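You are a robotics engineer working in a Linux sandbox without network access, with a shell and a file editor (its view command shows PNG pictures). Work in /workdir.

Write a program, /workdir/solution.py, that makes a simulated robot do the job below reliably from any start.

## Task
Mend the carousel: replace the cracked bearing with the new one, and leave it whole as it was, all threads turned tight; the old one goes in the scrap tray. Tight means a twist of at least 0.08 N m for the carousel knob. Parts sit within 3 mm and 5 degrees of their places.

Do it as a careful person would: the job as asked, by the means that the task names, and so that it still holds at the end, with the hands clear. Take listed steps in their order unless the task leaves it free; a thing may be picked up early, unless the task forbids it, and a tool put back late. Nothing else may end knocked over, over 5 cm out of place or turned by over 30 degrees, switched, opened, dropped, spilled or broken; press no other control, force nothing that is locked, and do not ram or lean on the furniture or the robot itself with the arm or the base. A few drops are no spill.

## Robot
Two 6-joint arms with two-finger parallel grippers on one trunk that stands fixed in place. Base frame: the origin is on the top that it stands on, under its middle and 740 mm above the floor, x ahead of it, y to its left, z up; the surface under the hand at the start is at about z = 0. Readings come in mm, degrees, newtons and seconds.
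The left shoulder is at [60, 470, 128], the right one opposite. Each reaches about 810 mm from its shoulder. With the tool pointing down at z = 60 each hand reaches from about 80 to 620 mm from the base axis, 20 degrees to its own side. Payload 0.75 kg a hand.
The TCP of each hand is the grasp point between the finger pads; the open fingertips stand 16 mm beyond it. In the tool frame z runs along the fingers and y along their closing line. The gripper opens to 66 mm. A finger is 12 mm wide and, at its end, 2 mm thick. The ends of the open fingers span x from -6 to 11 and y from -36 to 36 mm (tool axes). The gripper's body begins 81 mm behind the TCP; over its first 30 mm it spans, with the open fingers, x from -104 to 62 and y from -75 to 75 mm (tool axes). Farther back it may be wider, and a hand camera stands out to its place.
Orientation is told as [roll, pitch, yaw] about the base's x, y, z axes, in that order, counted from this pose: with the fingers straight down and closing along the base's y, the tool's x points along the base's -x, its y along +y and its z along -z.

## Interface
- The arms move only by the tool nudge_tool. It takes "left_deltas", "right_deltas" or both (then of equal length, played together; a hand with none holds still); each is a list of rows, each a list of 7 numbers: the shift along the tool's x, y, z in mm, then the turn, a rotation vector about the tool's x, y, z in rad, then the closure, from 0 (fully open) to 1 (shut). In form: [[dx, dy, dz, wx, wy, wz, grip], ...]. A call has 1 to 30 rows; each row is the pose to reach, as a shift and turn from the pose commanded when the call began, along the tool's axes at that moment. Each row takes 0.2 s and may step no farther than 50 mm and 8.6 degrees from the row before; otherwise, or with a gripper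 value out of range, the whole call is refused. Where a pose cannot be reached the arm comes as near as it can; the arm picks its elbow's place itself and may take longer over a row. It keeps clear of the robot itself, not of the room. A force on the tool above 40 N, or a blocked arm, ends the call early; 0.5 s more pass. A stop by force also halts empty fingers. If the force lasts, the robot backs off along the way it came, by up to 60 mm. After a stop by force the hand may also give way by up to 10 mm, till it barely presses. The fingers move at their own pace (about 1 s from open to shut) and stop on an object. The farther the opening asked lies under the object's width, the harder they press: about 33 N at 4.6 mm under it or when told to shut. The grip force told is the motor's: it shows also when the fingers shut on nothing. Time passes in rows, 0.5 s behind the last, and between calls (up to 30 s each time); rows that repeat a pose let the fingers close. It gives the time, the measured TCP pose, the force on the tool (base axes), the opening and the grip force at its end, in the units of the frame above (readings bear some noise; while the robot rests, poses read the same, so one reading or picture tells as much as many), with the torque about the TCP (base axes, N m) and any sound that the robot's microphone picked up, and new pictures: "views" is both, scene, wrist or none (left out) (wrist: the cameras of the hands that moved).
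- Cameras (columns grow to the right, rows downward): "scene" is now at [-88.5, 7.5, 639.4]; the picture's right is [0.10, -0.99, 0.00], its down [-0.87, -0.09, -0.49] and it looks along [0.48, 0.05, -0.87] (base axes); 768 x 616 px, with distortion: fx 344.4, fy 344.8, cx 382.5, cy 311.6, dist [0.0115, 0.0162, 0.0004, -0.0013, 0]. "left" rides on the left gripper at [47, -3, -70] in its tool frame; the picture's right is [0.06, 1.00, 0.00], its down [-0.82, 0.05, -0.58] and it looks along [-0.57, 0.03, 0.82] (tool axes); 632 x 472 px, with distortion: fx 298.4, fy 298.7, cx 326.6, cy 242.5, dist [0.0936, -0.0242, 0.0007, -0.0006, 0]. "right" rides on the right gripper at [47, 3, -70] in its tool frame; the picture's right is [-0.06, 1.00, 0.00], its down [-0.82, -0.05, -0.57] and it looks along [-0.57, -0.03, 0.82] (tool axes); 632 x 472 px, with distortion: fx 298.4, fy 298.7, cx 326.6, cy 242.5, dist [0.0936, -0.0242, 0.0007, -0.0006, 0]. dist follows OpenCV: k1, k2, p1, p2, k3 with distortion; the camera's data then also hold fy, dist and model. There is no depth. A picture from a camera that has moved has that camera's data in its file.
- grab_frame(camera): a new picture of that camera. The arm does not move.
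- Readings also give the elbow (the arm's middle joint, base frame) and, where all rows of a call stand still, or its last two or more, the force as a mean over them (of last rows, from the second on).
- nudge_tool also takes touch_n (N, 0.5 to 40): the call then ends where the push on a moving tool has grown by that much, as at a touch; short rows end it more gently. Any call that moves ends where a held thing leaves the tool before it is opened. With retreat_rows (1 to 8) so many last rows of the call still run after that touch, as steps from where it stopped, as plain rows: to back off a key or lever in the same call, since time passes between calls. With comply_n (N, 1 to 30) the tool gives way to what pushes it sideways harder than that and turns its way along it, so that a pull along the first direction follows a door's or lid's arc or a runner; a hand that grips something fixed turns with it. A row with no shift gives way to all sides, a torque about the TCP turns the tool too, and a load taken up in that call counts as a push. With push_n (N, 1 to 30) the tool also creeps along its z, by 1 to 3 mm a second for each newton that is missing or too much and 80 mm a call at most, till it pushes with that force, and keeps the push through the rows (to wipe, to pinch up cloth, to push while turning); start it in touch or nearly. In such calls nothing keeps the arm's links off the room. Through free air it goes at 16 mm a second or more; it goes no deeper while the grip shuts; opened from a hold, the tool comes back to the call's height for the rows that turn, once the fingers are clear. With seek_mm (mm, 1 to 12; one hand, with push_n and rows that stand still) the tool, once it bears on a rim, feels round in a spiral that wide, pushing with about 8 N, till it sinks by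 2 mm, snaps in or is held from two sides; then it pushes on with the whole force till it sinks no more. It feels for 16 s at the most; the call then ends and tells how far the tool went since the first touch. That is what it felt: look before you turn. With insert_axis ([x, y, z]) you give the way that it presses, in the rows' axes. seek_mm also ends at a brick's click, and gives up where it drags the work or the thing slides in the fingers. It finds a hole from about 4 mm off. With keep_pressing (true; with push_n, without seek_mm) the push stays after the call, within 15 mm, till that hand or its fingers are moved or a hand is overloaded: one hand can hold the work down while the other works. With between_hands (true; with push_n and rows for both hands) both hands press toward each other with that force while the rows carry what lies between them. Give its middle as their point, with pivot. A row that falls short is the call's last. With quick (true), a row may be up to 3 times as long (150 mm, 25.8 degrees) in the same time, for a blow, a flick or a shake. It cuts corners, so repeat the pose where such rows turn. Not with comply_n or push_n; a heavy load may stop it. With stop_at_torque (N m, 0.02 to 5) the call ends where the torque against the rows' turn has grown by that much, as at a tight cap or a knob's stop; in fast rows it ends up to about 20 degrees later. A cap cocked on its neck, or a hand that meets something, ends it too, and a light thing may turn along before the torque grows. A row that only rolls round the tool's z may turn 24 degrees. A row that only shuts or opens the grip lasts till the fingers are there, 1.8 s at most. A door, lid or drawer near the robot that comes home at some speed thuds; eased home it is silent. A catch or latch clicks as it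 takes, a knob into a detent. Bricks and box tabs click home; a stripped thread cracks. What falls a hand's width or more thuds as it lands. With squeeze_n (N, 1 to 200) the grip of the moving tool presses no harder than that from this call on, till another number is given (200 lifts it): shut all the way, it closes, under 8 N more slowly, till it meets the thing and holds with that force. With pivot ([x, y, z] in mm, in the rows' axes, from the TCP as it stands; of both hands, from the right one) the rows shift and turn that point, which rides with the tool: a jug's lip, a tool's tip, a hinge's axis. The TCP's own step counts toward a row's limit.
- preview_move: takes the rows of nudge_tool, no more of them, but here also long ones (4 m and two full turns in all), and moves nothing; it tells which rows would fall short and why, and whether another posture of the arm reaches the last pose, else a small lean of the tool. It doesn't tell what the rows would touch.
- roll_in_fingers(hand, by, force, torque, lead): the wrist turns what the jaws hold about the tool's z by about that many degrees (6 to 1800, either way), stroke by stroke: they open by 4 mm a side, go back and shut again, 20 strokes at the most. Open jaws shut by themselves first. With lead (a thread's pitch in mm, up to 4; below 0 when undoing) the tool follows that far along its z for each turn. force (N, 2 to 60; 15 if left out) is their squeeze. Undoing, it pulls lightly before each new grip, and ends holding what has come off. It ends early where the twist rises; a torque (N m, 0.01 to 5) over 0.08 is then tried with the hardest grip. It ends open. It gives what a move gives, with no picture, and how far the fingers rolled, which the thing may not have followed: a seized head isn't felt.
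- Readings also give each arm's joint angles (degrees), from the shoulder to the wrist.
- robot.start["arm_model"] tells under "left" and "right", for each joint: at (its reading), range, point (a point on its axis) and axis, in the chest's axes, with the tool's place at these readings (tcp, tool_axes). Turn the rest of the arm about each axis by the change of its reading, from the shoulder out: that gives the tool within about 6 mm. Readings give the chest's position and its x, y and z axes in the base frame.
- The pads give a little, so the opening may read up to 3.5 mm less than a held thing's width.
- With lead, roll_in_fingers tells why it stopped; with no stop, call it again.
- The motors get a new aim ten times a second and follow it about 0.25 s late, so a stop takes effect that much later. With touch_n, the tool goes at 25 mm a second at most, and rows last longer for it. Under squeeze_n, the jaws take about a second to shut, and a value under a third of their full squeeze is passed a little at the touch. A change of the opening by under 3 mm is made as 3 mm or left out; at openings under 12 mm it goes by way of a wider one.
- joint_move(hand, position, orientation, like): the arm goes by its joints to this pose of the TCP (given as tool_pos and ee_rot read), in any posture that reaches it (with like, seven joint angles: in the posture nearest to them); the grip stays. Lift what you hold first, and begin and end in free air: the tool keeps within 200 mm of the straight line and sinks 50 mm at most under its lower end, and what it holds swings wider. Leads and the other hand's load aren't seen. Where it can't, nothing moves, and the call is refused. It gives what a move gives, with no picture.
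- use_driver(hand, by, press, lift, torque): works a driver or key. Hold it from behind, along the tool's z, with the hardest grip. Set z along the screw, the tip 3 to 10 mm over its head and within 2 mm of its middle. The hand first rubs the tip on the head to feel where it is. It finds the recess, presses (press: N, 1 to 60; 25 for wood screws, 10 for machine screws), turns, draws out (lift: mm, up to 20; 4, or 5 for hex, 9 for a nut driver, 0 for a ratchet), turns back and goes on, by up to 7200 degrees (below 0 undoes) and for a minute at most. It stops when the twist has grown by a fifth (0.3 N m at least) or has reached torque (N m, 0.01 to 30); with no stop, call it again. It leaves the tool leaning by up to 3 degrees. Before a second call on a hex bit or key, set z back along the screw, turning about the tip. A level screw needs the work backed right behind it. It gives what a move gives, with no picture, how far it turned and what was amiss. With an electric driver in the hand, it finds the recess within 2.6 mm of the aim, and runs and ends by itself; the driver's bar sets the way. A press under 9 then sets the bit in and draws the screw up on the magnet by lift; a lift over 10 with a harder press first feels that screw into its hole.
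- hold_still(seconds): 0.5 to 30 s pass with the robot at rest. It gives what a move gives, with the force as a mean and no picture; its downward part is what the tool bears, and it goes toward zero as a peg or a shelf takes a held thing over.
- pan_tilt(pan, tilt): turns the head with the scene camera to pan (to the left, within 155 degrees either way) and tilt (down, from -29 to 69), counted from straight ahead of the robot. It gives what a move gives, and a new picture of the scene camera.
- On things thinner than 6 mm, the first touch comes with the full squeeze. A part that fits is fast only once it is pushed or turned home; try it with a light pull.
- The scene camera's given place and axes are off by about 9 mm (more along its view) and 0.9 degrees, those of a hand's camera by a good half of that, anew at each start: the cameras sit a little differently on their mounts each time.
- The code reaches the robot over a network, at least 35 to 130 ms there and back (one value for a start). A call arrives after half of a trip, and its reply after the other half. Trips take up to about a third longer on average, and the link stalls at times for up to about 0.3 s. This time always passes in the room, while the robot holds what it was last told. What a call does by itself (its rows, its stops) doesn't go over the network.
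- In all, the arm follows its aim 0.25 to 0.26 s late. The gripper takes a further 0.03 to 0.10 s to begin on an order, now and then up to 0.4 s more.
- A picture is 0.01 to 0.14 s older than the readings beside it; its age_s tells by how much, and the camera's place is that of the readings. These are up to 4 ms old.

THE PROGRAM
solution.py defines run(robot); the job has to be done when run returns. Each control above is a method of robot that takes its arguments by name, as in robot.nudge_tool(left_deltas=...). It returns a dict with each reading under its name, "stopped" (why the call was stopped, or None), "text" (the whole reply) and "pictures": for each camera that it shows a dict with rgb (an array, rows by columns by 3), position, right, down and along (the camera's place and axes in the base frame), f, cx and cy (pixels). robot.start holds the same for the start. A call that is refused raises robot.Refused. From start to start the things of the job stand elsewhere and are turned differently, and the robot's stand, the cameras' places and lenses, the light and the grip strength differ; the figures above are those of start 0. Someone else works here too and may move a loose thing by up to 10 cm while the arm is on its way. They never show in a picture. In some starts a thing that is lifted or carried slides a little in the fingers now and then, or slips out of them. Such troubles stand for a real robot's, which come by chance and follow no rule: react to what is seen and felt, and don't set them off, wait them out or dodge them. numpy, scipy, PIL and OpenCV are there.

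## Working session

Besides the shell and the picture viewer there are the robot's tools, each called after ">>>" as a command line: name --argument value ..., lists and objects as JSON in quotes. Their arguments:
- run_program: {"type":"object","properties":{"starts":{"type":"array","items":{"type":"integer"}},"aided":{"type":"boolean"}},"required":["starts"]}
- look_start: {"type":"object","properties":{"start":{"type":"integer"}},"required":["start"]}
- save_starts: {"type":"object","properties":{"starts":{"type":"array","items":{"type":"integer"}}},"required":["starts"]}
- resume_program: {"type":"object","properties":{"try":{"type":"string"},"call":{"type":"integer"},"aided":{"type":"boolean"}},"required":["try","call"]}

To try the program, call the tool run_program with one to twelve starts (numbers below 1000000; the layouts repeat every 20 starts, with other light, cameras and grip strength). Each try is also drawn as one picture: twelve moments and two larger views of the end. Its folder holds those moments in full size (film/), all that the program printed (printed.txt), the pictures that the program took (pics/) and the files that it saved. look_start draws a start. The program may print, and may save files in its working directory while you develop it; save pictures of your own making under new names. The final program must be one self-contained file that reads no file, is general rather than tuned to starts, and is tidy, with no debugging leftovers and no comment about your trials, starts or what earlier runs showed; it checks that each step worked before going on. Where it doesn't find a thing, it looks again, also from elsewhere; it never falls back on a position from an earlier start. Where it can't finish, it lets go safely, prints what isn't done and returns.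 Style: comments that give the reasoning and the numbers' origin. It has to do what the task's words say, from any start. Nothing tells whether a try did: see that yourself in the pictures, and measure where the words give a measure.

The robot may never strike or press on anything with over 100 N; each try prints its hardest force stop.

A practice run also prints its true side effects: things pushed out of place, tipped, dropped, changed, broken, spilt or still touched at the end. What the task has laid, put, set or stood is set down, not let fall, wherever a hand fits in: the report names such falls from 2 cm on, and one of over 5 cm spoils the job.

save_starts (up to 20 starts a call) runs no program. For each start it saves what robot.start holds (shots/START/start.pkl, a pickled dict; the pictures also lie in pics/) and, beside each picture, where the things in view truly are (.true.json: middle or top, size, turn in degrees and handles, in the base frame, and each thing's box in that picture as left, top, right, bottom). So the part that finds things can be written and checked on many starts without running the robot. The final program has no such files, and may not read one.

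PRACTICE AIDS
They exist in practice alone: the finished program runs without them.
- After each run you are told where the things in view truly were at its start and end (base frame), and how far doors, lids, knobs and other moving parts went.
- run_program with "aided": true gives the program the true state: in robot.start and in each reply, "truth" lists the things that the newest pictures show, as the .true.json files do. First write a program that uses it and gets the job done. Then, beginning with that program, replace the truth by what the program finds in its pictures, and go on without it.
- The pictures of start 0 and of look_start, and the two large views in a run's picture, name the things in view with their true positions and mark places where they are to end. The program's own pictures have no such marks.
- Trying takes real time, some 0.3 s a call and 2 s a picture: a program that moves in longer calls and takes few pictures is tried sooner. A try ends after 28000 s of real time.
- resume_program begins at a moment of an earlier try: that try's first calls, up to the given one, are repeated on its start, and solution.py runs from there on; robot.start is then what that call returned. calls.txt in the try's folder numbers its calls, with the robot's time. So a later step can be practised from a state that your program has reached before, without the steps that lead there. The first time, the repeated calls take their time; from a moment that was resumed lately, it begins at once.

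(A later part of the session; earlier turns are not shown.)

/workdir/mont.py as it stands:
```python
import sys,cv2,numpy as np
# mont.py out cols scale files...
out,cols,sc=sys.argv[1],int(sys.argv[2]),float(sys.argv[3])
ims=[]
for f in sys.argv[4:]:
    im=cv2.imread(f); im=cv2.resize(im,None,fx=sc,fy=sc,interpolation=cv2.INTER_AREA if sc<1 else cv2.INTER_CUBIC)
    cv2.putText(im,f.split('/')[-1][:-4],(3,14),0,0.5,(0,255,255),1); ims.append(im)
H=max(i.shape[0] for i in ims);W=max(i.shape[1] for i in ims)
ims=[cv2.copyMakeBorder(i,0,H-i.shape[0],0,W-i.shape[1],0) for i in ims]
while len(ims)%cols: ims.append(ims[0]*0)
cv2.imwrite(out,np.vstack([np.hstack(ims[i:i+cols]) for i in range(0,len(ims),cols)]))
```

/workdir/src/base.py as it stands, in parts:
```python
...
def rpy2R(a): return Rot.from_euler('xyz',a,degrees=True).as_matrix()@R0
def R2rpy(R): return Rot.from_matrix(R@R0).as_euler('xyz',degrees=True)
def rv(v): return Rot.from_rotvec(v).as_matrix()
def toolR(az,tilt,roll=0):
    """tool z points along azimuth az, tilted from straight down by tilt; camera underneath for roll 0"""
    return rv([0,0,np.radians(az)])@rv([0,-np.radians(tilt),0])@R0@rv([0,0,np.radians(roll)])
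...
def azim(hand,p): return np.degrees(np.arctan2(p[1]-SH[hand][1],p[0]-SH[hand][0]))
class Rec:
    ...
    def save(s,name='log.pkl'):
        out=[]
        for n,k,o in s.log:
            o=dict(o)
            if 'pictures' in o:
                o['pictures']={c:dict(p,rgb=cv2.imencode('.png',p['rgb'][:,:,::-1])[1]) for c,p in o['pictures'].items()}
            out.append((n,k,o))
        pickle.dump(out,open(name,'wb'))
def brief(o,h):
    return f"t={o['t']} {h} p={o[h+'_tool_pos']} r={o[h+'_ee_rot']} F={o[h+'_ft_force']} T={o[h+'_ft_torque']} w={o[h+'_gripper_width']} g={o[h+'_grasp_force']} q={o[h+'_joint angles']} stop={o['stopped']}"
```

View /workdir/v/a.png

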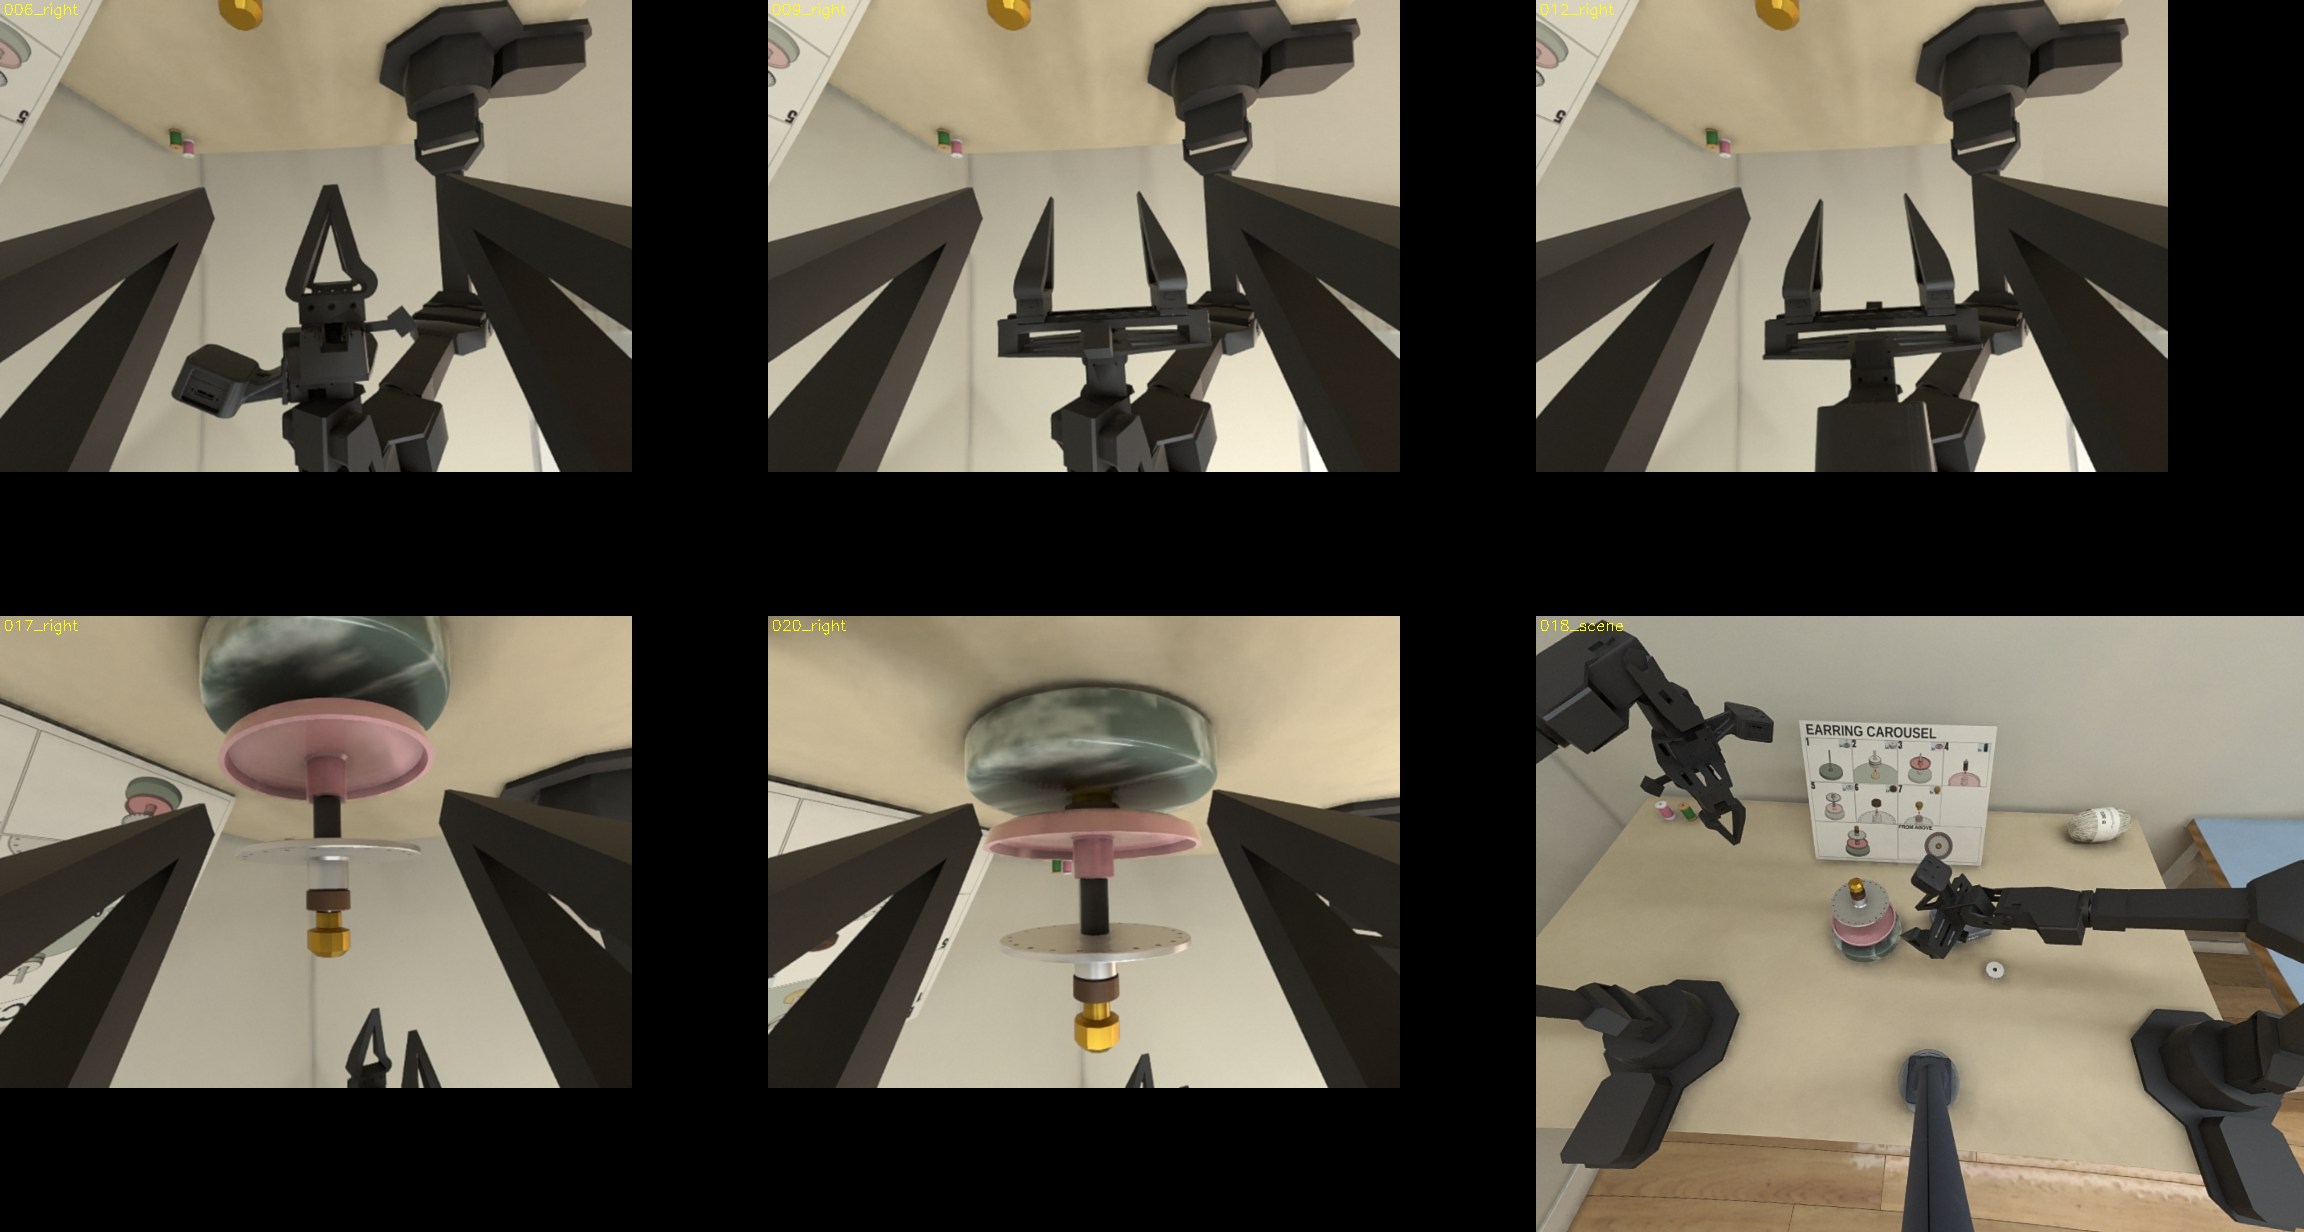

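```bash
cd /workdir; python3 -c "
import cv2,numpy as np
P='runs/002_start7/pics/'
a=cv2.imread(P+'006_right.png')[170:460,160:440]; a=np.clip((a/255.)**0.6*255,0,255).astype('uint8')
b=cv2.imread(P+'020_right.png')[60:450,180:470]
c=cv2.imread(P+'017_right.png')[0:390,180:470]
a=cv2.resize(a,None,fx=3,fy=3,interpolation=cv2.INTER_CUBIC)[::-1,::-1]
b=cv2.resize(b,None,fx=2.3,fy=2.3,interpolation=cv2.INTER_CUBIC)[::-1,::-1]
c=cv2.resize(c,None,fx=2.3,fy=2.3,interpolation=cv2.INTER_CUBIC)[::-1,::-1]
a=cv2.copyMakeBorder(a,0,b.shape[0]-a.shape[0],0,0,0)
cv2.imwrite('v/a.png',np.hstack([a,b,c]))
"; cat runs/002_start7/pics/006_right.json;  cat runs/002_start7/pics/020_right.json; python3 -c "
import pickle
L=pickle.load(open('runs/002_start7/log.pkl','rb'))
print(L[4][2]['truth'][:2]); print(L[5][2]['text']); print(L[5][2]['pictures']['right'].keys())
print({c:p.keys() for c,p in L[0][2]['pictures'].items()})
"
```

```text
{"position": [246.6, -50.6, 326.8], "right": [-0.997, 0.0332, 0.0706], "down": [0.0719, 0.0376, 0.9967], "along": [0.0305, 0.9988, -0.0399], "f": 298.4, "cx": 326.6, "cy": 242.5, "fy": 298.7, "dist": [0.0936, -0.0242, 0.0007, -0.0006, 0], "model": "radial", "age_s": 0.035}{"position": [226.5, -39.5, 84.0], "right": [-0.9153, 0.3999, 0.0491], "down": [0.0855, 0.074, 0.9936], "along": [0.3937, 0.9136, -0.1019], "f": 298.4, "cx": 326.6, "cy": 242.5, "fy": 298.7, "dist": [0.0936, -0.0242, 0.0007, -0.0006, 0], "model": "radial", "age_s": 0.046}[{'name': 'new bearing', 'centre': [220.0, -125.0, 8.0], 'size': [36.0, 36.0, 16.0], 'yaw': -8.0, 'tilt': 0, 'foot_top_z': [0.0, 16.0]}, {'name': 'ring dish', 'centre': [300.0, 150.0, 63.0], 'size': [130.0, 130.0, 30.0], 'yaw': -90.0, 'tilt': 0, 'foot_top_z': [48.0, 78.0]}]
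taken
dict_keys(['position', 'right', 'down', 'along', 'f', 'cx', 'cy', 'fy', 'dist', 'model', 'age_s', 'rgb'])
{'scene': dict_keys(['position', 'right', 'down', 'along', 'f', 'cx', 'cy', 'fy', 'dist', 'model', 'age_s', 'rgb']), 'right': dict_keys(['position', 'right', 'down', 'along', 'f', 'cx', 'cy', 'fy', 'dist', 'model', 'age_s', 'rgb']), 'left': dict_keys(['position', 'right', 'down', 'along', 'f', 'cx', 'cy', 'fy', 'dist', 'model', 'age_s', 'rgb'])}
```

View /workdir/v/a.png

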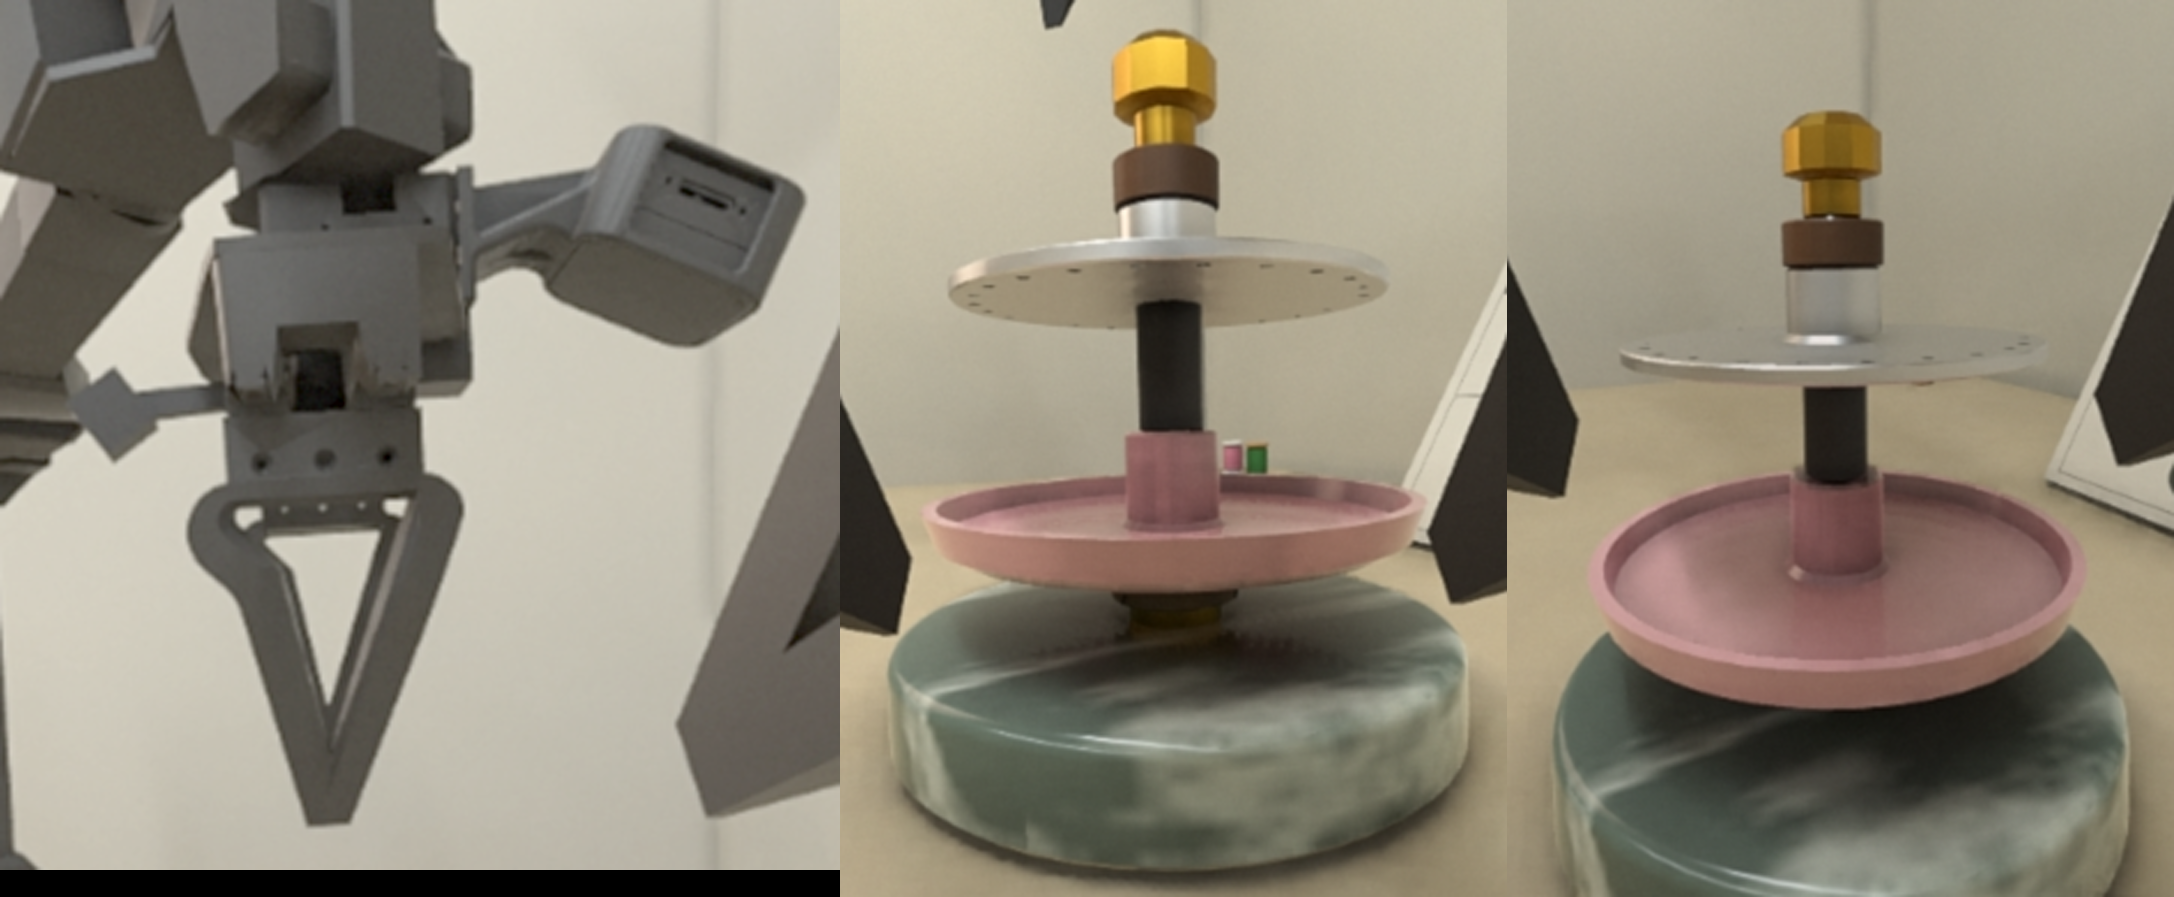

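```bash
cd /workdir; cat >> src/base.py <<'EOF'
class Arm0:
    """minimal command tracking for experiments"""
    def __init__(s,r,h): s.r=r; s.h=h; s.p=None; s.R=None; s.grip=0.
    def jm(s,p,R):
        o=s.r.joint_move(hand=s.h,position=list(map(float,p)),orientation=list(map(float,R2rpy(R))))
        s.p=np.array(p,float); s.R=R; return o
    def go(s,p=None,R=None,grip=None,step=25,hold=0,**k):
        p=s.p if p is None else np.array(p,float); R=s.R if R is None else R
        if grip is not None: s.grip=grip
        d=s.R.T@(p-s.p); w=Rot.from_matrix(s.R.T@R).as_rotvec()
        n=int(max(1,np.ceil(np.linalg.norm(d)/step),np.ceil(np.degrees(np.linalg.norm(w))/8)))
        rows=[[*map(float,d*t),*map(float,w*t),float(s.grip)] for t in np.arange(1,n+1)/n]
        rows+=[rows[-1]]*hold
        o=s.r.nudge_tool(**{s.h+'_deltas':rows},**k); s.p=p; s.R=R; o['cmd']=(s.h,p.copy(),R.copy()); return o
    def meas(s):
        o=s.r.last; return np.array(o[s.h+'_tool_pos']),rpy2R(o[s.h+'_ee_rot'])
EOF
cat > exp/e2.py <<'EOF'
def run(robot):
    r=Rec(robot)
    T={t['name']:t for t in robot.start['truth']}
    c=np.array(T['marble carousel base']['centre']); c[2]=0
    A={h:Arm0(r,h) for h in ('left','right')}
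    park={'left':[250,470,300],'right':[250,-400,300]}
    try:
        for h in A: A[h].jm(park[h],toolR(azim(h,park[h]),0))
        r.grab_frame(camera='scene')
        for h in A:
            a=A[h]; az=azim(h,c); u=np.array([np.cos(np.radians(az)),np.sin(np.radians(az)),0]); v=np.array([-u[1],u[0],0]); z=np.array([0,0,1.])
            a.jm(c-40*u+270*z,toolR(az,0))
            for back,ht,tilt,roll in [(20,240,0,0),(0,215,0,0),(20,215,20,0),(50,200,30,0),(70,170,35,0),(100,150,40,0),(110,120,45,0),(110,150,45,10),(110,150,45,-10),(110,150,45,0)]:
                if h=='right' and tilt<20: back+=80
                o=a.go(c-back*u+ht*z,toolR(az,tilt,roll),hold=2,views='wrist'); print(brief(o,h))
            p0=c-70*u+180*z
            a.go(p0,toolR(az,35),hold=2,views='wrist')
            for d in (v,u,z):
                for k in (1,2,3,4,3,2,1,0,-1,-2,-3,-4,-2,0):
                    o=a.go(p0+k*1.5*d,hold=1,views='wrist'); print(k,np.round([(np.array(o[h+'_tool_pos'])-p0)@e for e in (v,u,z)],1),o[h+'_ft_force'])
            for g in (0.3,0.6,1,0):
                o=a.go(grip=g,views='wrist'); print(brief(o,h))
            a.go(c-100*u+280*z)
            a.jm(park[h],toolR(azim(h,park[h]),0))
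    finally:
        r.save()
EOF
cat src/base.py exp/e2.py > solution.py
```

```text
(no output)
```

>>> run_program --starts '[10]' --aided true

```text
start 10: the program crashed; ended at 75 s after 64 calls; force stops 0; side effects: none; picture: runs/003_start10/film.png
truly, at the start (base frame, mm): new bearing middle [167.0, -172.0, 8.0], turned 136.0 degrees; ring dish middle [250.0, 50.0, 63.0], turned -90.0 degrees; earring disc middle [250.0, 50.0, 124.0], turned -90.0 degrees; walnut collar middle [250.0, 50.0, 142.0], turned -90.0 degrees; carousel knob middle [250.0, 50.0, 162.0], turned -90.0 degrees; scrap top [262.0, -114.0, 4.0], turned -99.0 degrees; marble carousel base middle [250.0, 50.0, 79.0], turned -90.0 degrees; leaflet middle [471.0, 104.0, 133.0], turned -96.0 degrees; scrap tray middle [262.0, -114.0, 15.0], turned -99.0 degrees
truly, at the end (base frame, mm): new bearing middle [167.0, -172.0, 8.0], turned 136.0 degrees; ring dish middle [250.0, 50.0, 63.0], turned -90.0 degrees; earring disc middle [250.0, 50.0, 124.0], turned -90.0 degrees; walnut collar middle [250.0, 50.0, 142.0], turned -90.0 degrees; carousel knob middle [250.0, 50.0, 162.0], turned -90.0 degrees; scrap top [262.0, -114.0, 4.0], turned -99.0 degrees; scrap tray middle [262.0, -114.0, 15.0], turned -99.0 degrees; ball of yarn middle [590.0, -510.0, 39.0], turned -78.0 degrees
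 -8.8] [-2.0, 2.6, -0.9]
2 [-1.2 -1.9 -9.3] [-1.5, 2.8, -1.7]
3 [ -1.   -0.4 -10.1] [-1.0, 2.5, -1.0]
4 [-1.2  0.5 -9.6] [-1.8, 2.7, -0.8]
3 [-1.   0.6 -9.4] [-1.0, 0.6, -1.0]
2 [-0.9  0.8 -9.2] [-1.2, -0.1, 0.3]
1 [-0.9  0.7 -9.2] [-0.5, -2.8, 0.5]
0 [-0.9  0.4 -8.6] [1.0, -2.1, -0.1]
-1 [-0.5 -0.9 -8.4] [2.5, -3.1, 0.5]
-2 [-0.8 -3.  -7.8] [0.8, -3.7, 0.2]
-3 [-0.9 -4.  -8.4] [1.3, -3.3, 0.1]
-4 [-0.8 -5.3 -7.5] [2.5, -3.3, 1.0]
-2 [-0.9 -5.5 -7.6] [0.8, -1.1, 0.2]
0 [-0.6 -4.8 -9.2] [-1.9, 2.5, -1.3]
1 [-0.6 -4.5 -8.1] [-2.2, 2.2, -1.1]
2 [-0.7 -3.7 -6.4] [0.0, 2.6, -1.6]
3 [-0.6 -4.3 -6.6] [-0.6, 2.4, -1.1]
4 [-0.5 -3.6 -5.2] [-0.3, 1.0, -1.2]
3 [-0.5 -3.4 -4.9] [0.4, 0.1, 0.0]
2 [-0.5 -2.7 -4.1] [-0.7, -0.2, -0.3]
1 [-0.5 -1.8 -3.9] [-0.7, 0.4, 0.7]
0 [-0.4 -1.2 -3.7] [0.5, 0.0, 1.9]
-1 [-0.7 -1.5 -4.6] [-0.6, 0.1, 1.1]
-2 [-0.5 -0.8 -5.5] [-0.9, -0.6, 2.2]
-3 [-0.4 -1.3 -6.9] [0.4, -0.3, 2.6]
-4 [-0.3 -0.7 -8.1] [0.3, 0.3, 1.6]
-2 [-0.2 -1.6 -9.1] [0.2, -0.7, -0.7]
0 [ -0.5  -3.2 -10. ] [0.7, -0.5, -0.6]
t=67.3 left p=[219.6, 116.8, 170.0] r=[0.1, -33.2, -65.9] F=[0.3, 0.0, -1.4] T=[-0.05, -0.02, 0.0] w=46.0 g=0.0 q=[65.6, -12.3, 0.0, 121.1, 0.1, 38.0, -0.3] stop=None
t=68.4 left p=[219.8, 117.0, 170.1] r=[0.3, -33.2, -66.0] F=[0.7, 0.5, -1.2] T=[-0.06, 0.01, 0.0] w=26.0 g=0.2 q=[65.6, -12.3, 0.0, 121.1, -0.1, 38.0, -0.3] stop=None
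t=69.7 left p=[219.5, 116.2, 170.5] r=[0.1, -33.4, -66.0] F=[0.7, -0.8, 0.0] T=[-0.03, -0.02, -0.01] w=0.0 g=24.7 q=[65.6, -12.3, 0.0, 121.1, 0.2, 37.8, -0.5] stop=None
t=71.3 left p=[220.1, 116.6, 170.5] r=[0.0, -33.4, -65.6] F=[0.5, -0.8, -0.9] T=[0.0, 0.03, 0.05] w=65.9 g=0.1 q=[65.6, -12.3, 0.0, 121.1, -0.1, 37.9, 0.0] stop=None
Traceback (most recent call last):
  File "solution.py", line 59, in run
    a.jm(c-40*u+270*z,toolR(az,0))
    ~~~~^^^^^^^^^^^^^^^^^^^^^^^^^^
  File "solution.py", line 36, in jm
    o=s.r.joint_move(hand=s.h,position=list(map(float,p)),orientation=list(map(float,R2rpy(R))))
  File "solution.py", line 18, in g
    o=f(**k); s.log.append((n,k,o))
Refused: it found no way there; nothing moved
```

```bash
cd /workdir; head -26 runs/003_start10/printed.txt | cut -c1-200; P=runs/003_start10/pics; ls $P/*left.png | head -14;  python3 mont.py v/a.png 4 0.7 $(ls $P/*left.png | sed -n '2,10p;12p;56,57p')
```

```text
t=7.3 left p=[242.5, 68.5, 235.2] r=[0.0, 1.0, -65.6] F=[-1.5, 2.5, 0.7] T=[0.05, 0.06, -0.08] w=65.9 g=0.1 q=[65.6, 17.5, 0.0, 65.1, 0.0, 98.4, -0.1] stop=None
t=8.8 left p=[249.7, 53.3, 206.5] r=[0.0, 1.5, -65.6] F=[-2.8, 4.8, -2.1] T=[0.02, 0.05, -0.03] w=65.9 g=0.1 q=[65.5, 21.2, 0.0, 65.1, 0.0, 95.4, -0.1] stop=None
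t=10.5 left p=[243.2, 66.8, 203.1] r=[0.0, -18.3, -65.5] F=[1.7, -4.6, 1.2] T=[0.05, 0.03, 0.02] w=65.9 g=0.1 q=[65.6, 4.3, 0.0, 91.5, 0.0, 66.0, 0.1] stop=None
t=11.9 left p=[230.1, 96.1, 189.7] r=[0.1, -28.2, -65.5] F=[0.4, -3.7, 0.5] T=[0.07, 0.03, 0.0] w=65.9 g=0.1 q=[65.6, -6.7, 0.0, 109.7, -0.3, 48.8, 0.2] stop=None
t=13.4 left p=[220.3, 114.8, 161.2] r=[-0.1, -33.2, -65.7] F=[0.5, -3.2, 0.3] T=[0.05, 0.04, 0.0] w=65.9 g=0.1 q=[65.6, -11.3, 0.0, 121.9, 0.1, 36.2, -0.2] stop=None
t=14.8 left p=[208.7, 142.4, 142.8] r=[0.2, -38.5, -65.7] F=[2.4, -2.5, -0.1] T=[0.08, 0.05, -0.02] w=65.9 g=0.1 q=[65.7, -17.5, 0.0, 133.8, -0.5, 25.2, 0.4] stop=None
t=16.3 left p=[204.3, 152.3, 115.9] r=[0.2, -44.0, -65.7] F=[1.0, -0.5, 0.9] T=[0.06, 0.04, -0.03] w=65.9 g=0.1 q=[65.7, -17.9, 0.0, 142.9, -1.3, 11.0, 1.2] stop=None
t=17.7 left p=[202.8, 155.2, 137.4] r=[8.8, -42.1, -78.3] F=[-0.5, -0.3, -2.2] T=[-0.08, 0.03, 0.06] w=65.9 g=0.1 q=[65.8, -21.1, 0.0, 140.1, -1.2, 18.2, -8.2] stop=None
t=19.4 left p=[201.8, 154.9, 138.0] r=[-8.7, -42.1, -52.8] F=[-0.5, -0.1, -2.6] T=[-0.03, -0.09, -0.04] w=65.9 g=0.1 q=[65.8, -21.2, 0.0, 140.1, -0.2, 18.4, 9.8] stop=None
t=20.8 left p=[202.8, 154.5, 138.6] r=[0.3, -43.0, -65.9] F=[0.3, -0.1, -0.6] T=[0.07, 0.03, 0.0] w=65.9 g=0.0 q=[65.7, -21.2, 0.0, 140.0, -0.5, 18.2, 0.3] stop=None
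1 [-0.3 -4.3 -9. ] [-2.5, 2.6, -1.6]
2 [ 0.8 -4.3 -8.8] [-2.4, 2.3, -0.9]
3 [ 1.9 -4.5 -8.9] [-1.1, 1.3, -1.4]
4 [ 4.3 -4.2 -8.5] [-2.0, 2.8, -1.4]
3 [ 4.7 -4.2 -8.4] [0.1, 2.4, -1.4]
2 [ 4.3 -4.1 -8.3] [-0.6, 2.4, -1.3]
1 [ 3.  -3.9 -8.1] [0.0, 1.4, -0.1]
0 [ 2.  -3.8 -8.3] [0.2, 1.4, -0.4]
-1 [ 0.9 -3.8 -8.1] [-0.1, 1.8, 0.0]
-2 [-1.3 -3.5 -8.1] [0.2, 1.9, -0.6]
-3 [-2.1 -3.4 -8. ] [0.0, 2.9, -1.6]
-4 [-4.3 -3.3 -8. ] [0.2, 0.3, -0.9]
-2 [-5.2 -3.2 -7.9] [-0.2, 0.4, -1.2]
0 [-1.5 -3.3 -7.9] [-1.1, 0.1, -0.9]
1 [-1.4 -3.2 -8.8] [-2.0, 2.6, -0.9]
2 [-1.2 -1.9 -9.3] [-1.5, 2.8, -1.7]
runs/003_start10/pics/000_left.png
runs/003_start10/pics/005_left.png
runs/003_start10/pics/006_left.png
runs/003_start10/pics/008_left.png
runs/003_start10/pics/009_left.png
runs/003_start10/pics/010_left.png
runs/003_start10/pics/011_left.png
runs/003_start10/pics/013_left.png
runs/003_start10/pics/014_left.png
runs/003_start10/pics/015_left.png
runs/003_start10/pics/016_left.png
runs/003_start10/pics/018_left.png
runs/003_start10/pics/019_left.png
runs/003_start10/pics/020_left.png
```

View /workdir/v/a.png

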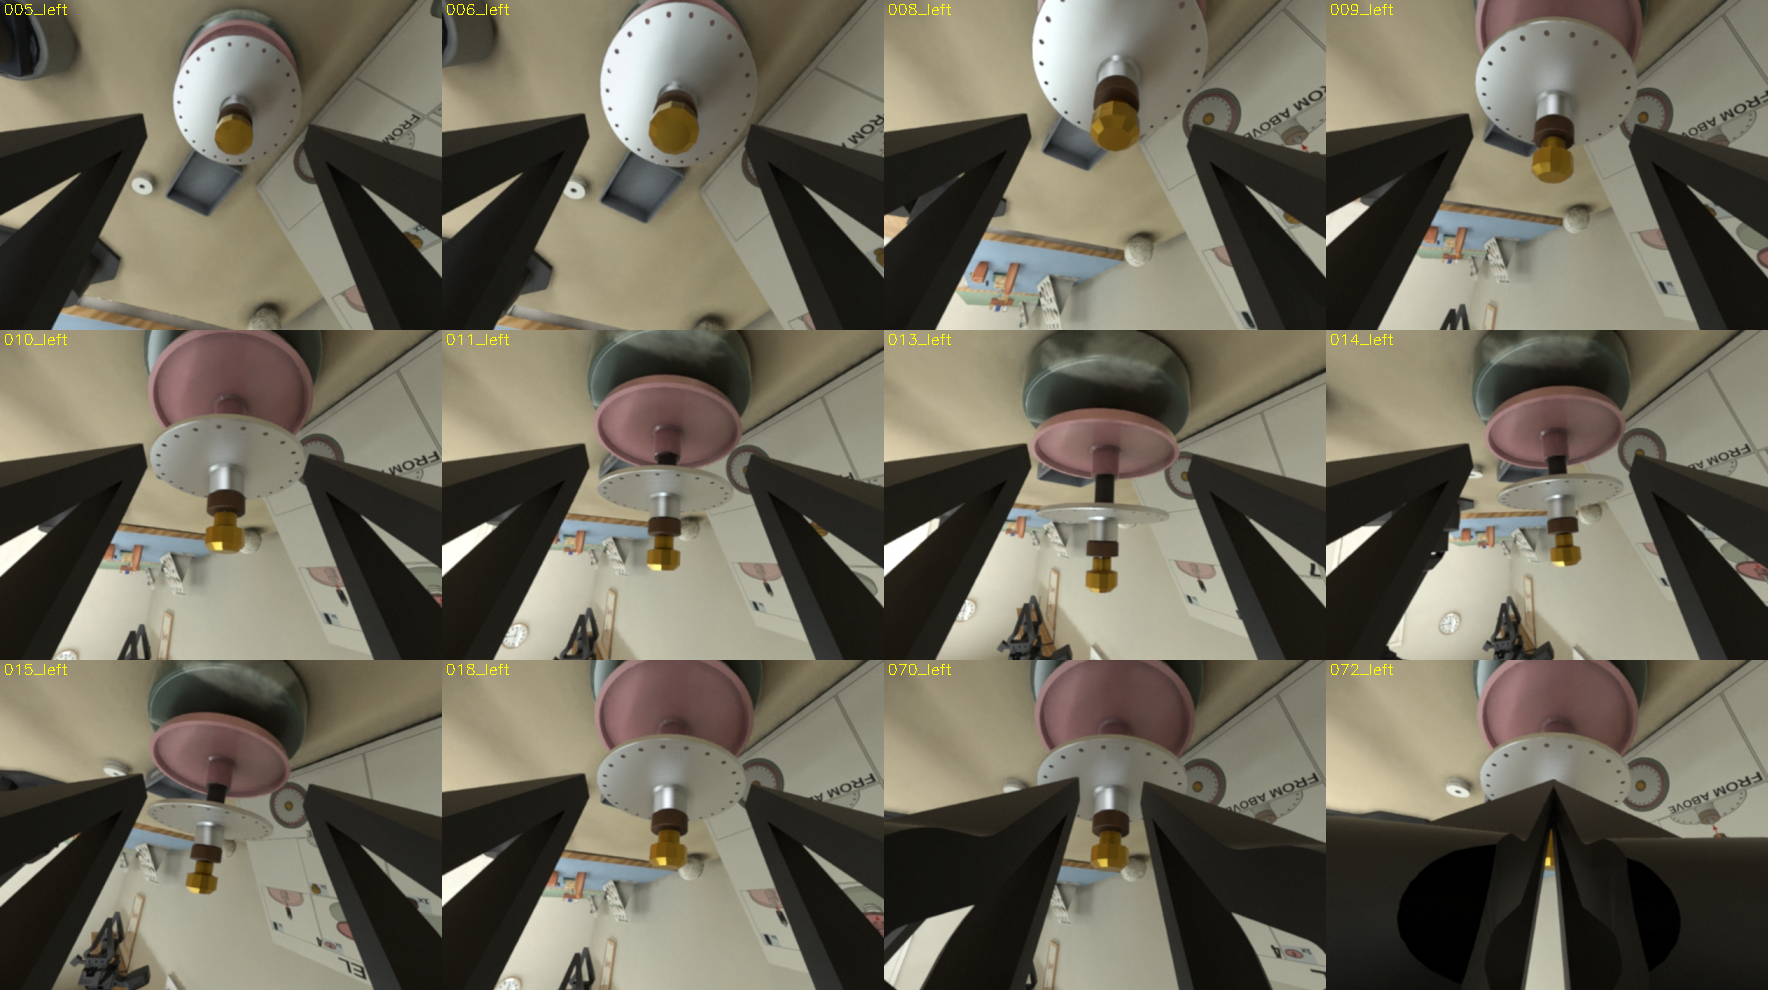

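```bash
cd /workdir; cat > src/vis0.py <<'EOF'
import numpy as np, cv2, pickle
from scipy.spatial.transform import Rotation as Rot
from scipy.ndimage import map_coordinates
Z=np.array([0,0,1.])
def unit(v): return v/np.linalg.norm(v,axis=-1,keepdims=True)
def load(f):
    L=pickle.load(open(f,'rb'))
    for n,k,o in L:
        for p in o.get('pictures',{}).values():
            if p['rgb'].ndim<3: p['rgb']=cv2.imdecode(p['rgb'],1)[:,:,::-1].copy()
    return L
class View:
    def __init__(s,pic):
        s.rgb=pic['rgb']; s.C=np.array(pic['position'],float)
        u,_,vt=np.linalg.svd(np.array([pic['right'],pic['down'],pic['along']],float)); s.R=u@vt
        s.f=np.array([pic['f'],pic.get('fy',pic['f'])]); s.c=np.array([pic['cx'],pic['cy']]); s.dist=np.array(pic.get('dist',[0]*5),float)
        s.img=cv2.GaussianBlur(s.rgb.astype(np.float32),(0,0),0.6)
        s.C0=s.C.copy(); s.R0=s.R.copy()
    def project(s,X,C=None,R=None):
        C=s.C if C is None else C; R=s.R if R is None else R
        x=(X-C)@R.T; z=np.maximum(x[...,2],1); a=np.clip(x[...,0]/z,-2,2); b=np.clip(x[...,1]/z,-2,2)
        k1,k2,p1,p2,k3=s.dist; r2=a*a+b*b; q=np.minimum(r2,2.2); g=1+q*(k1+q*(k2+q*k3))
        return np.stack([a*g+2*p1*a*b+p2*(r2+2*a*a),b*g+p1*(r2+2*b*b)+2*p2*a*b],-1)*s.f+s.c
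    def sample(s,uv):
        sh=uv.shape[:-1]; m=uv.reshape(sh[0],-1,2).astype(np.float32)
        return np.stack([map_coordinates(s.img[:,:,k],[m[...,1],m[...,0]],order=1,mode='nearest') for k in range(3)],-1).reshape(*sh,3)
def frame(a):
    e=unit(np.cross(a,[0,1,0.] if abs(a[1])<0.9 else [1,0,0.])); return e,np.cross(a,e)
def contour(prof,circ,sil,p,a,C,step):
    """returns list of (kind,idx,param) samples -> points and tangents"""
    e1,e2=frame(a); c=C-p; cz=c@a; cr=np.hypot(c@e1,c@e2); ph=np.arctan2(c@e2,c@e1)
    X=[];T=[];D=[]
    for k in circ:
        r,z=prof[k]; n=max(12,int(2*np.pi*r/step)); t=ph+np.arange(n)*2*np.pi/n
        u=np.cos(t)[:,None]*e1+np.sin(t)[:,None]*e2
        X.append(p+z*a+r*u); T.append(np.cross(a,u)); D.append(np.c_[np.full(n,k),np.zeros(n),u])
    for k in sil:
        (r0,z0),(r1,z1)=prof[k],prof[k+1]
        if abs(z1-z0)<1e-6: continue
        q=(r0-(r1-r0)/(z1-z0)*(z0-cz))/max(cr,1e-6)
        if abs(q)>0.97: continue
        n=max(2,int(np.hypot(r1-r0,z1-z0)/step*2)); w=(np.arange(n)+0.5)/n
        for sg in (-1,1):
            t=ph+sg*np.arccos(q); u=np.cos(t)*e1+np.sin(t)*e2
            X.append(p+(z0+w*(z1-z0))[:,None]*a+(r0+w*(r1-r0))[:,None]*u); T.append(np.tile(unit((z1-z0)*a+(r1-r0)*u),(n,1))); D.append(np.c_[np.full(n,k),w,np.tile(u,(n,1))])
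    return np.vstack(X),np.vstack(T),np.vstack(D)
def hidden(X,C,prof,p,a,eps=0.7,sil=None):
    d=X-C; L=np.linalg.norm(d,axis=1); d=d/L[:,None]; c=C-p
    cz=c@a; dz=d@a; cp=c-cz*a; dp=d-dz[:,None]*a
    out=np.zeros(len(X),bool); A0=(dp*dp).sum(1); B0=dp@cp; C0=cp@cp
    for k in range(len(prof)-1):
        (r0,z0),(r1,z1)=prof[k],prof[k+1]
        r0-=0.03; r1-=0.03
        if abs(z1-z0)<1e-6:
            t=(z0-cz)/np.where(abs(dz)<1e-9,1e-9,dz); rr=A0*t*t+2*B0*t+C0
            out|=(t>0)&(t<L-eps)&(rr>=min(r0,r1)**2)&(rr<=max(r0,r1)**2)
        else:
            m=(r1-r0)/(z1-z0); g=r0+m*(cz-z0); h=m*dz
            A=A0-h*h; B=B0-g*h; Cc=C0-g*g; Dd=B*B-A*Cc; sq=np.sqrt(np.maximum(Dd,0)); A=np.where(abs(A)<1e-9,1e-9,A)
            for sg in (-1,1):
                t=(-B+sg*sq)/A; z=cz+t*dz
                out|=(Dd>0)&(t>0)&(t<L-eps)&(z>=min(z0,z1))&(z<=max(z0,z1))
    return out
def search(v,uv,n,L):
    s=np.arange(-L-1,L+1.01,0.5); P=v.sample(uv[:,None]+s[None,:,None]*n[:,None])
    P=np.sqrt(P+10)*16
    g=np.linalg.norm(P[:,2:]-P[:,:-2],axis=2); s=s[1:-1]
    pk=(g[:,1:-1]>=g[:,2:])&(g[:,1:-1]>g[:,:-2]); sc=np.where(pk,np.minimum(g[:,1:-1],25)*np.exp(-0.5*(s[1:-1]/(0.7*L))**2),0)
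    i=sc.argmax(1)+1; j=np.arange(len(i)); y0,y1,y2=g[j,i-1],g[j,i],g[j,i+1]
    off=s[i]+0.5*np.clip(0.5*(y0-y2)/np.minimum(y0-2*y1+y2,-1e-6),-.5,.5)
    return off,np.where(sc.max(1)>0,y1,0)
def draw(v,uv,sc=2,col=None,im=None):
    if im is None: im=cv2.resize(v.rgb[:,:,::-1],None,fx=sc,fy=sc,interpolation=cv2.INTER_CUBIC)
    for i,q in enumerate(uv):
        cv2.circle(im,(int(round(((q[0]+.5)*sc-.5)*16)),int(round(((q[1]+.5)*sc-.5)*16))),14,(0,255,0) if col is None else tuple(map(int,col[i])),-1,cv2.LINE_AA,4)
    return im
EOF
cat > fit1.py <<'EOF'
import sys; sys.path.insert(0,'src')
from vis0 import *
from base import *
M={'base':([(0,0),(74,0),(75,1),(75,24),(73,26),(13,26),(13,32),(4,32),(4,158),(0,158)],[3],[2],0),
 'dish':([(4.5,0),(62,0),(65,12),(61.5,12),(60,4),(13,4),(13,30),(4.5,30)],[1,2,3,6],[1,5],48),
 'spacer':([(4.5,0),(9,0),(9,34),(4.5,34)],[1],[1],78),
 'disc':([(4.5,0),(56.5,0),(56.5,4),(13,4),(13,24),(4.5,24)],[1,2],[3],112),
 'collar':([(4.5,0),(14,0),(14,12),(4.5,12)],[1,2],[1],136),
 'knob':([(4,0),(8,0),(8,9),(13.2,11),(13.2,22),(9,26),(0,26)],[1,3,4,5],[1,3,4],149)}
def points(v,c,M,step=3):
    out=[]
    for nm,(prof,circ,sil,z) in M.items():
        X,T,D=contour(prof,circ,sil,c+z*Z,Z,v.C,step*np.linalg.norm(c+z*Z-v.C)/200)
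        h=np.zeros(len(X),bool)
        for n2,(p2,_,_,z2) in M.items(): h|=hidden(X,v.C,p2,c+z2*Z,Z,eps=1.5)
        out.append((nm,X[~h],T[~h],D[~h]))
    X=np.vstack([o[1] for o in out]);T=np.vstack([o[2] for o in out]);D=np.vstack([o[3] for o in out]);N=np.concatenate([[o[0]]*len(o[1]) for o in out])
    uv=v.project(X); t=unit(v.project(X+0.1*T)-uv); n=np.c_[-t[:,1],t[:,0]]
    H,W=v.rgb.shape[:2]; ok=(uv[:,0]>4)&(uv[:,0]<W-5)&(uv[:,1]>4)&(uv[:,1]<H-5)
    return X[ok],uv[ok],n[ok],D[ok],N[ok]
def coarse(v,c,M,Rg=45):
    X,uv,n,_,_=points(v,c,M,5)
    im=np.sqrt(cv2.GaussianBlur(v.img,(0,0),1.2)+10)*16
    gx=cv2.Sobel(im,-1,1,0)/8;gy=cv2.Sobel(im,-1,0,1)/8
    G=[cv2.copyMakeBorder(cv2.dilate(np.minimum(np.linalg.norm(gx*np.cos(t)+gy*np.sin(t),axis=2),6),np.ones((3,3))),Rg+40,Rg+40,Rg+40,Rg+40,0) for t in np.arange(8)*np.pi/8]
    b=np.round(np.arctan2(n[:,1],n[:,0])/(np.pi/8)).astype(int)%8; m=uv.mean(0); best=None
    for sc in (0.9,0.93,0.96,1,1.04,1.07,1.1):
        q=np.round(m+(uv-m)*sc).astype(int)+40; S=0
        for (x,y),k in zip(q,b): S=S+G[k][y:y+2*Rg+1,x:x+2*Rg+1]
        j=np.unravel_index(S.argmax(),S.shape)
        if best is None or S.max()>best[0]: best=(S.max(),m+(uv-m)*sc+[j[1]-Rg,j[0]-Rg])
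    for it in range(3): step(v,X,np.vstack([np.tile([1,0.],(len(X),1)),np.tile([0,1.],(len(X),1))]),np.vstack([best[1]]*2),np.ones(2*len(X))*0.02,True)
def jac(v,X):
    uv=v.project(X); J=[]
    for k in range(3): J.append((v.project(X,C=v.C+0.01*np.eye(3)[k])-uv)/0.01)
    for k in range(3): J.append((v.project(X,R=v.R@rv(-1e-4*np.eye(3)[k]))-uv)/1e-4)
    return uv,np.stack(J,-1)
def step(v,X,n,tg,w,two=False):
    if two: X=np.vstack([X,X])
    uv,J=jac(v,X); J=np.einsum('ni,nij->nj',n,J); e=((tg-uv)*n).sum(1)
    pr=np.diag([1/15**2]*3+[1/0.08**2]*3); x0=np.r_[v.C-v.C0,Rot.from_matrix(v.R.T@v.R0).as_rotvec()]
    d=np.linalg.solve(J.T@(J*w[:,None])+pr,J.T@(w*e)-pr@x0)
    v.C=v.C+d[:3]; v.R=v.R@rv(-d[3:]); return e-J@d
def refine(v,c,M,Ls=(8,8,6,4,4,3,2,2,2)):
    for L in Ls:
        X,uv,n,D,N=points(v,c,M); off,g=search(v,uv,n,L); tg=uv+off[:,None]*n; e=off
        for it in range(4):
            w=np.minimum(g/10,1)*(g>3)/(1+(e/(L/4))**2)**2
            e=step(v,X,n,tg,w)
    return X,tg,n,D,N,w,e
if __name__=='__main__':
    L=load('runs/003_start10/log.pkl'); c=np.array([250,50,0.]); ims=[]
    for n,k,o in L[5:15]:
        v=View(o['pictures']['left']); coarse(v,c,M); X,tg,n,D,N,w,e=refine(v,c,M)
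        print(np.round(v.C-v.C0,1),np.round(np.degrees(Rot.from_matrix(v.R.T@v.R0).as_rotvec()),1),len(X),round(w.mean(),2))
        ims.append(draw(v,v.project(X),2.5)[:950,420:1220])
    cv2.imwrite('v/a.png',np.hstack([ims[1],ims[4],ims[6]]))
EOF
time python3 fit1.py
```

```text
[ 2.9 -3.3 -1.3] [-1.2  2.9  0.1] 395 0.39
[ 4.1 -2.9 -1. ] [-1.1  3.   0.2] 345 0.43
[ 1.6 -4.7  2. ] [-0.5  1.3  0.3] 308 0.42
[ 0.8 -3.9  2.6] [-0.3  0.4 -0.2] 446 0.34
[ 2.4 -6.1  0.3] [-0.7 -0.2 -0.1] 603 0.29
[ 3.8 -8.   4.3] [0.4 0.4 0. ] 746 0.26
[ 4.7 -7.2  5.4] [ 0.8 -0.1  0.4] 812 0.27
[ 3.6 -7.8  4.9] [0.5 0.2 0.1] 773 0.26
[ 4.7 -7.3  5.2] [0.7 0.2 0.2] 763 0.26
[ 4.1 -7.7  5.4] [0.7 0.1 0.1] 762 0.27
real	0m3.463s
user	0m2.917s
sys	0m0.408s
```

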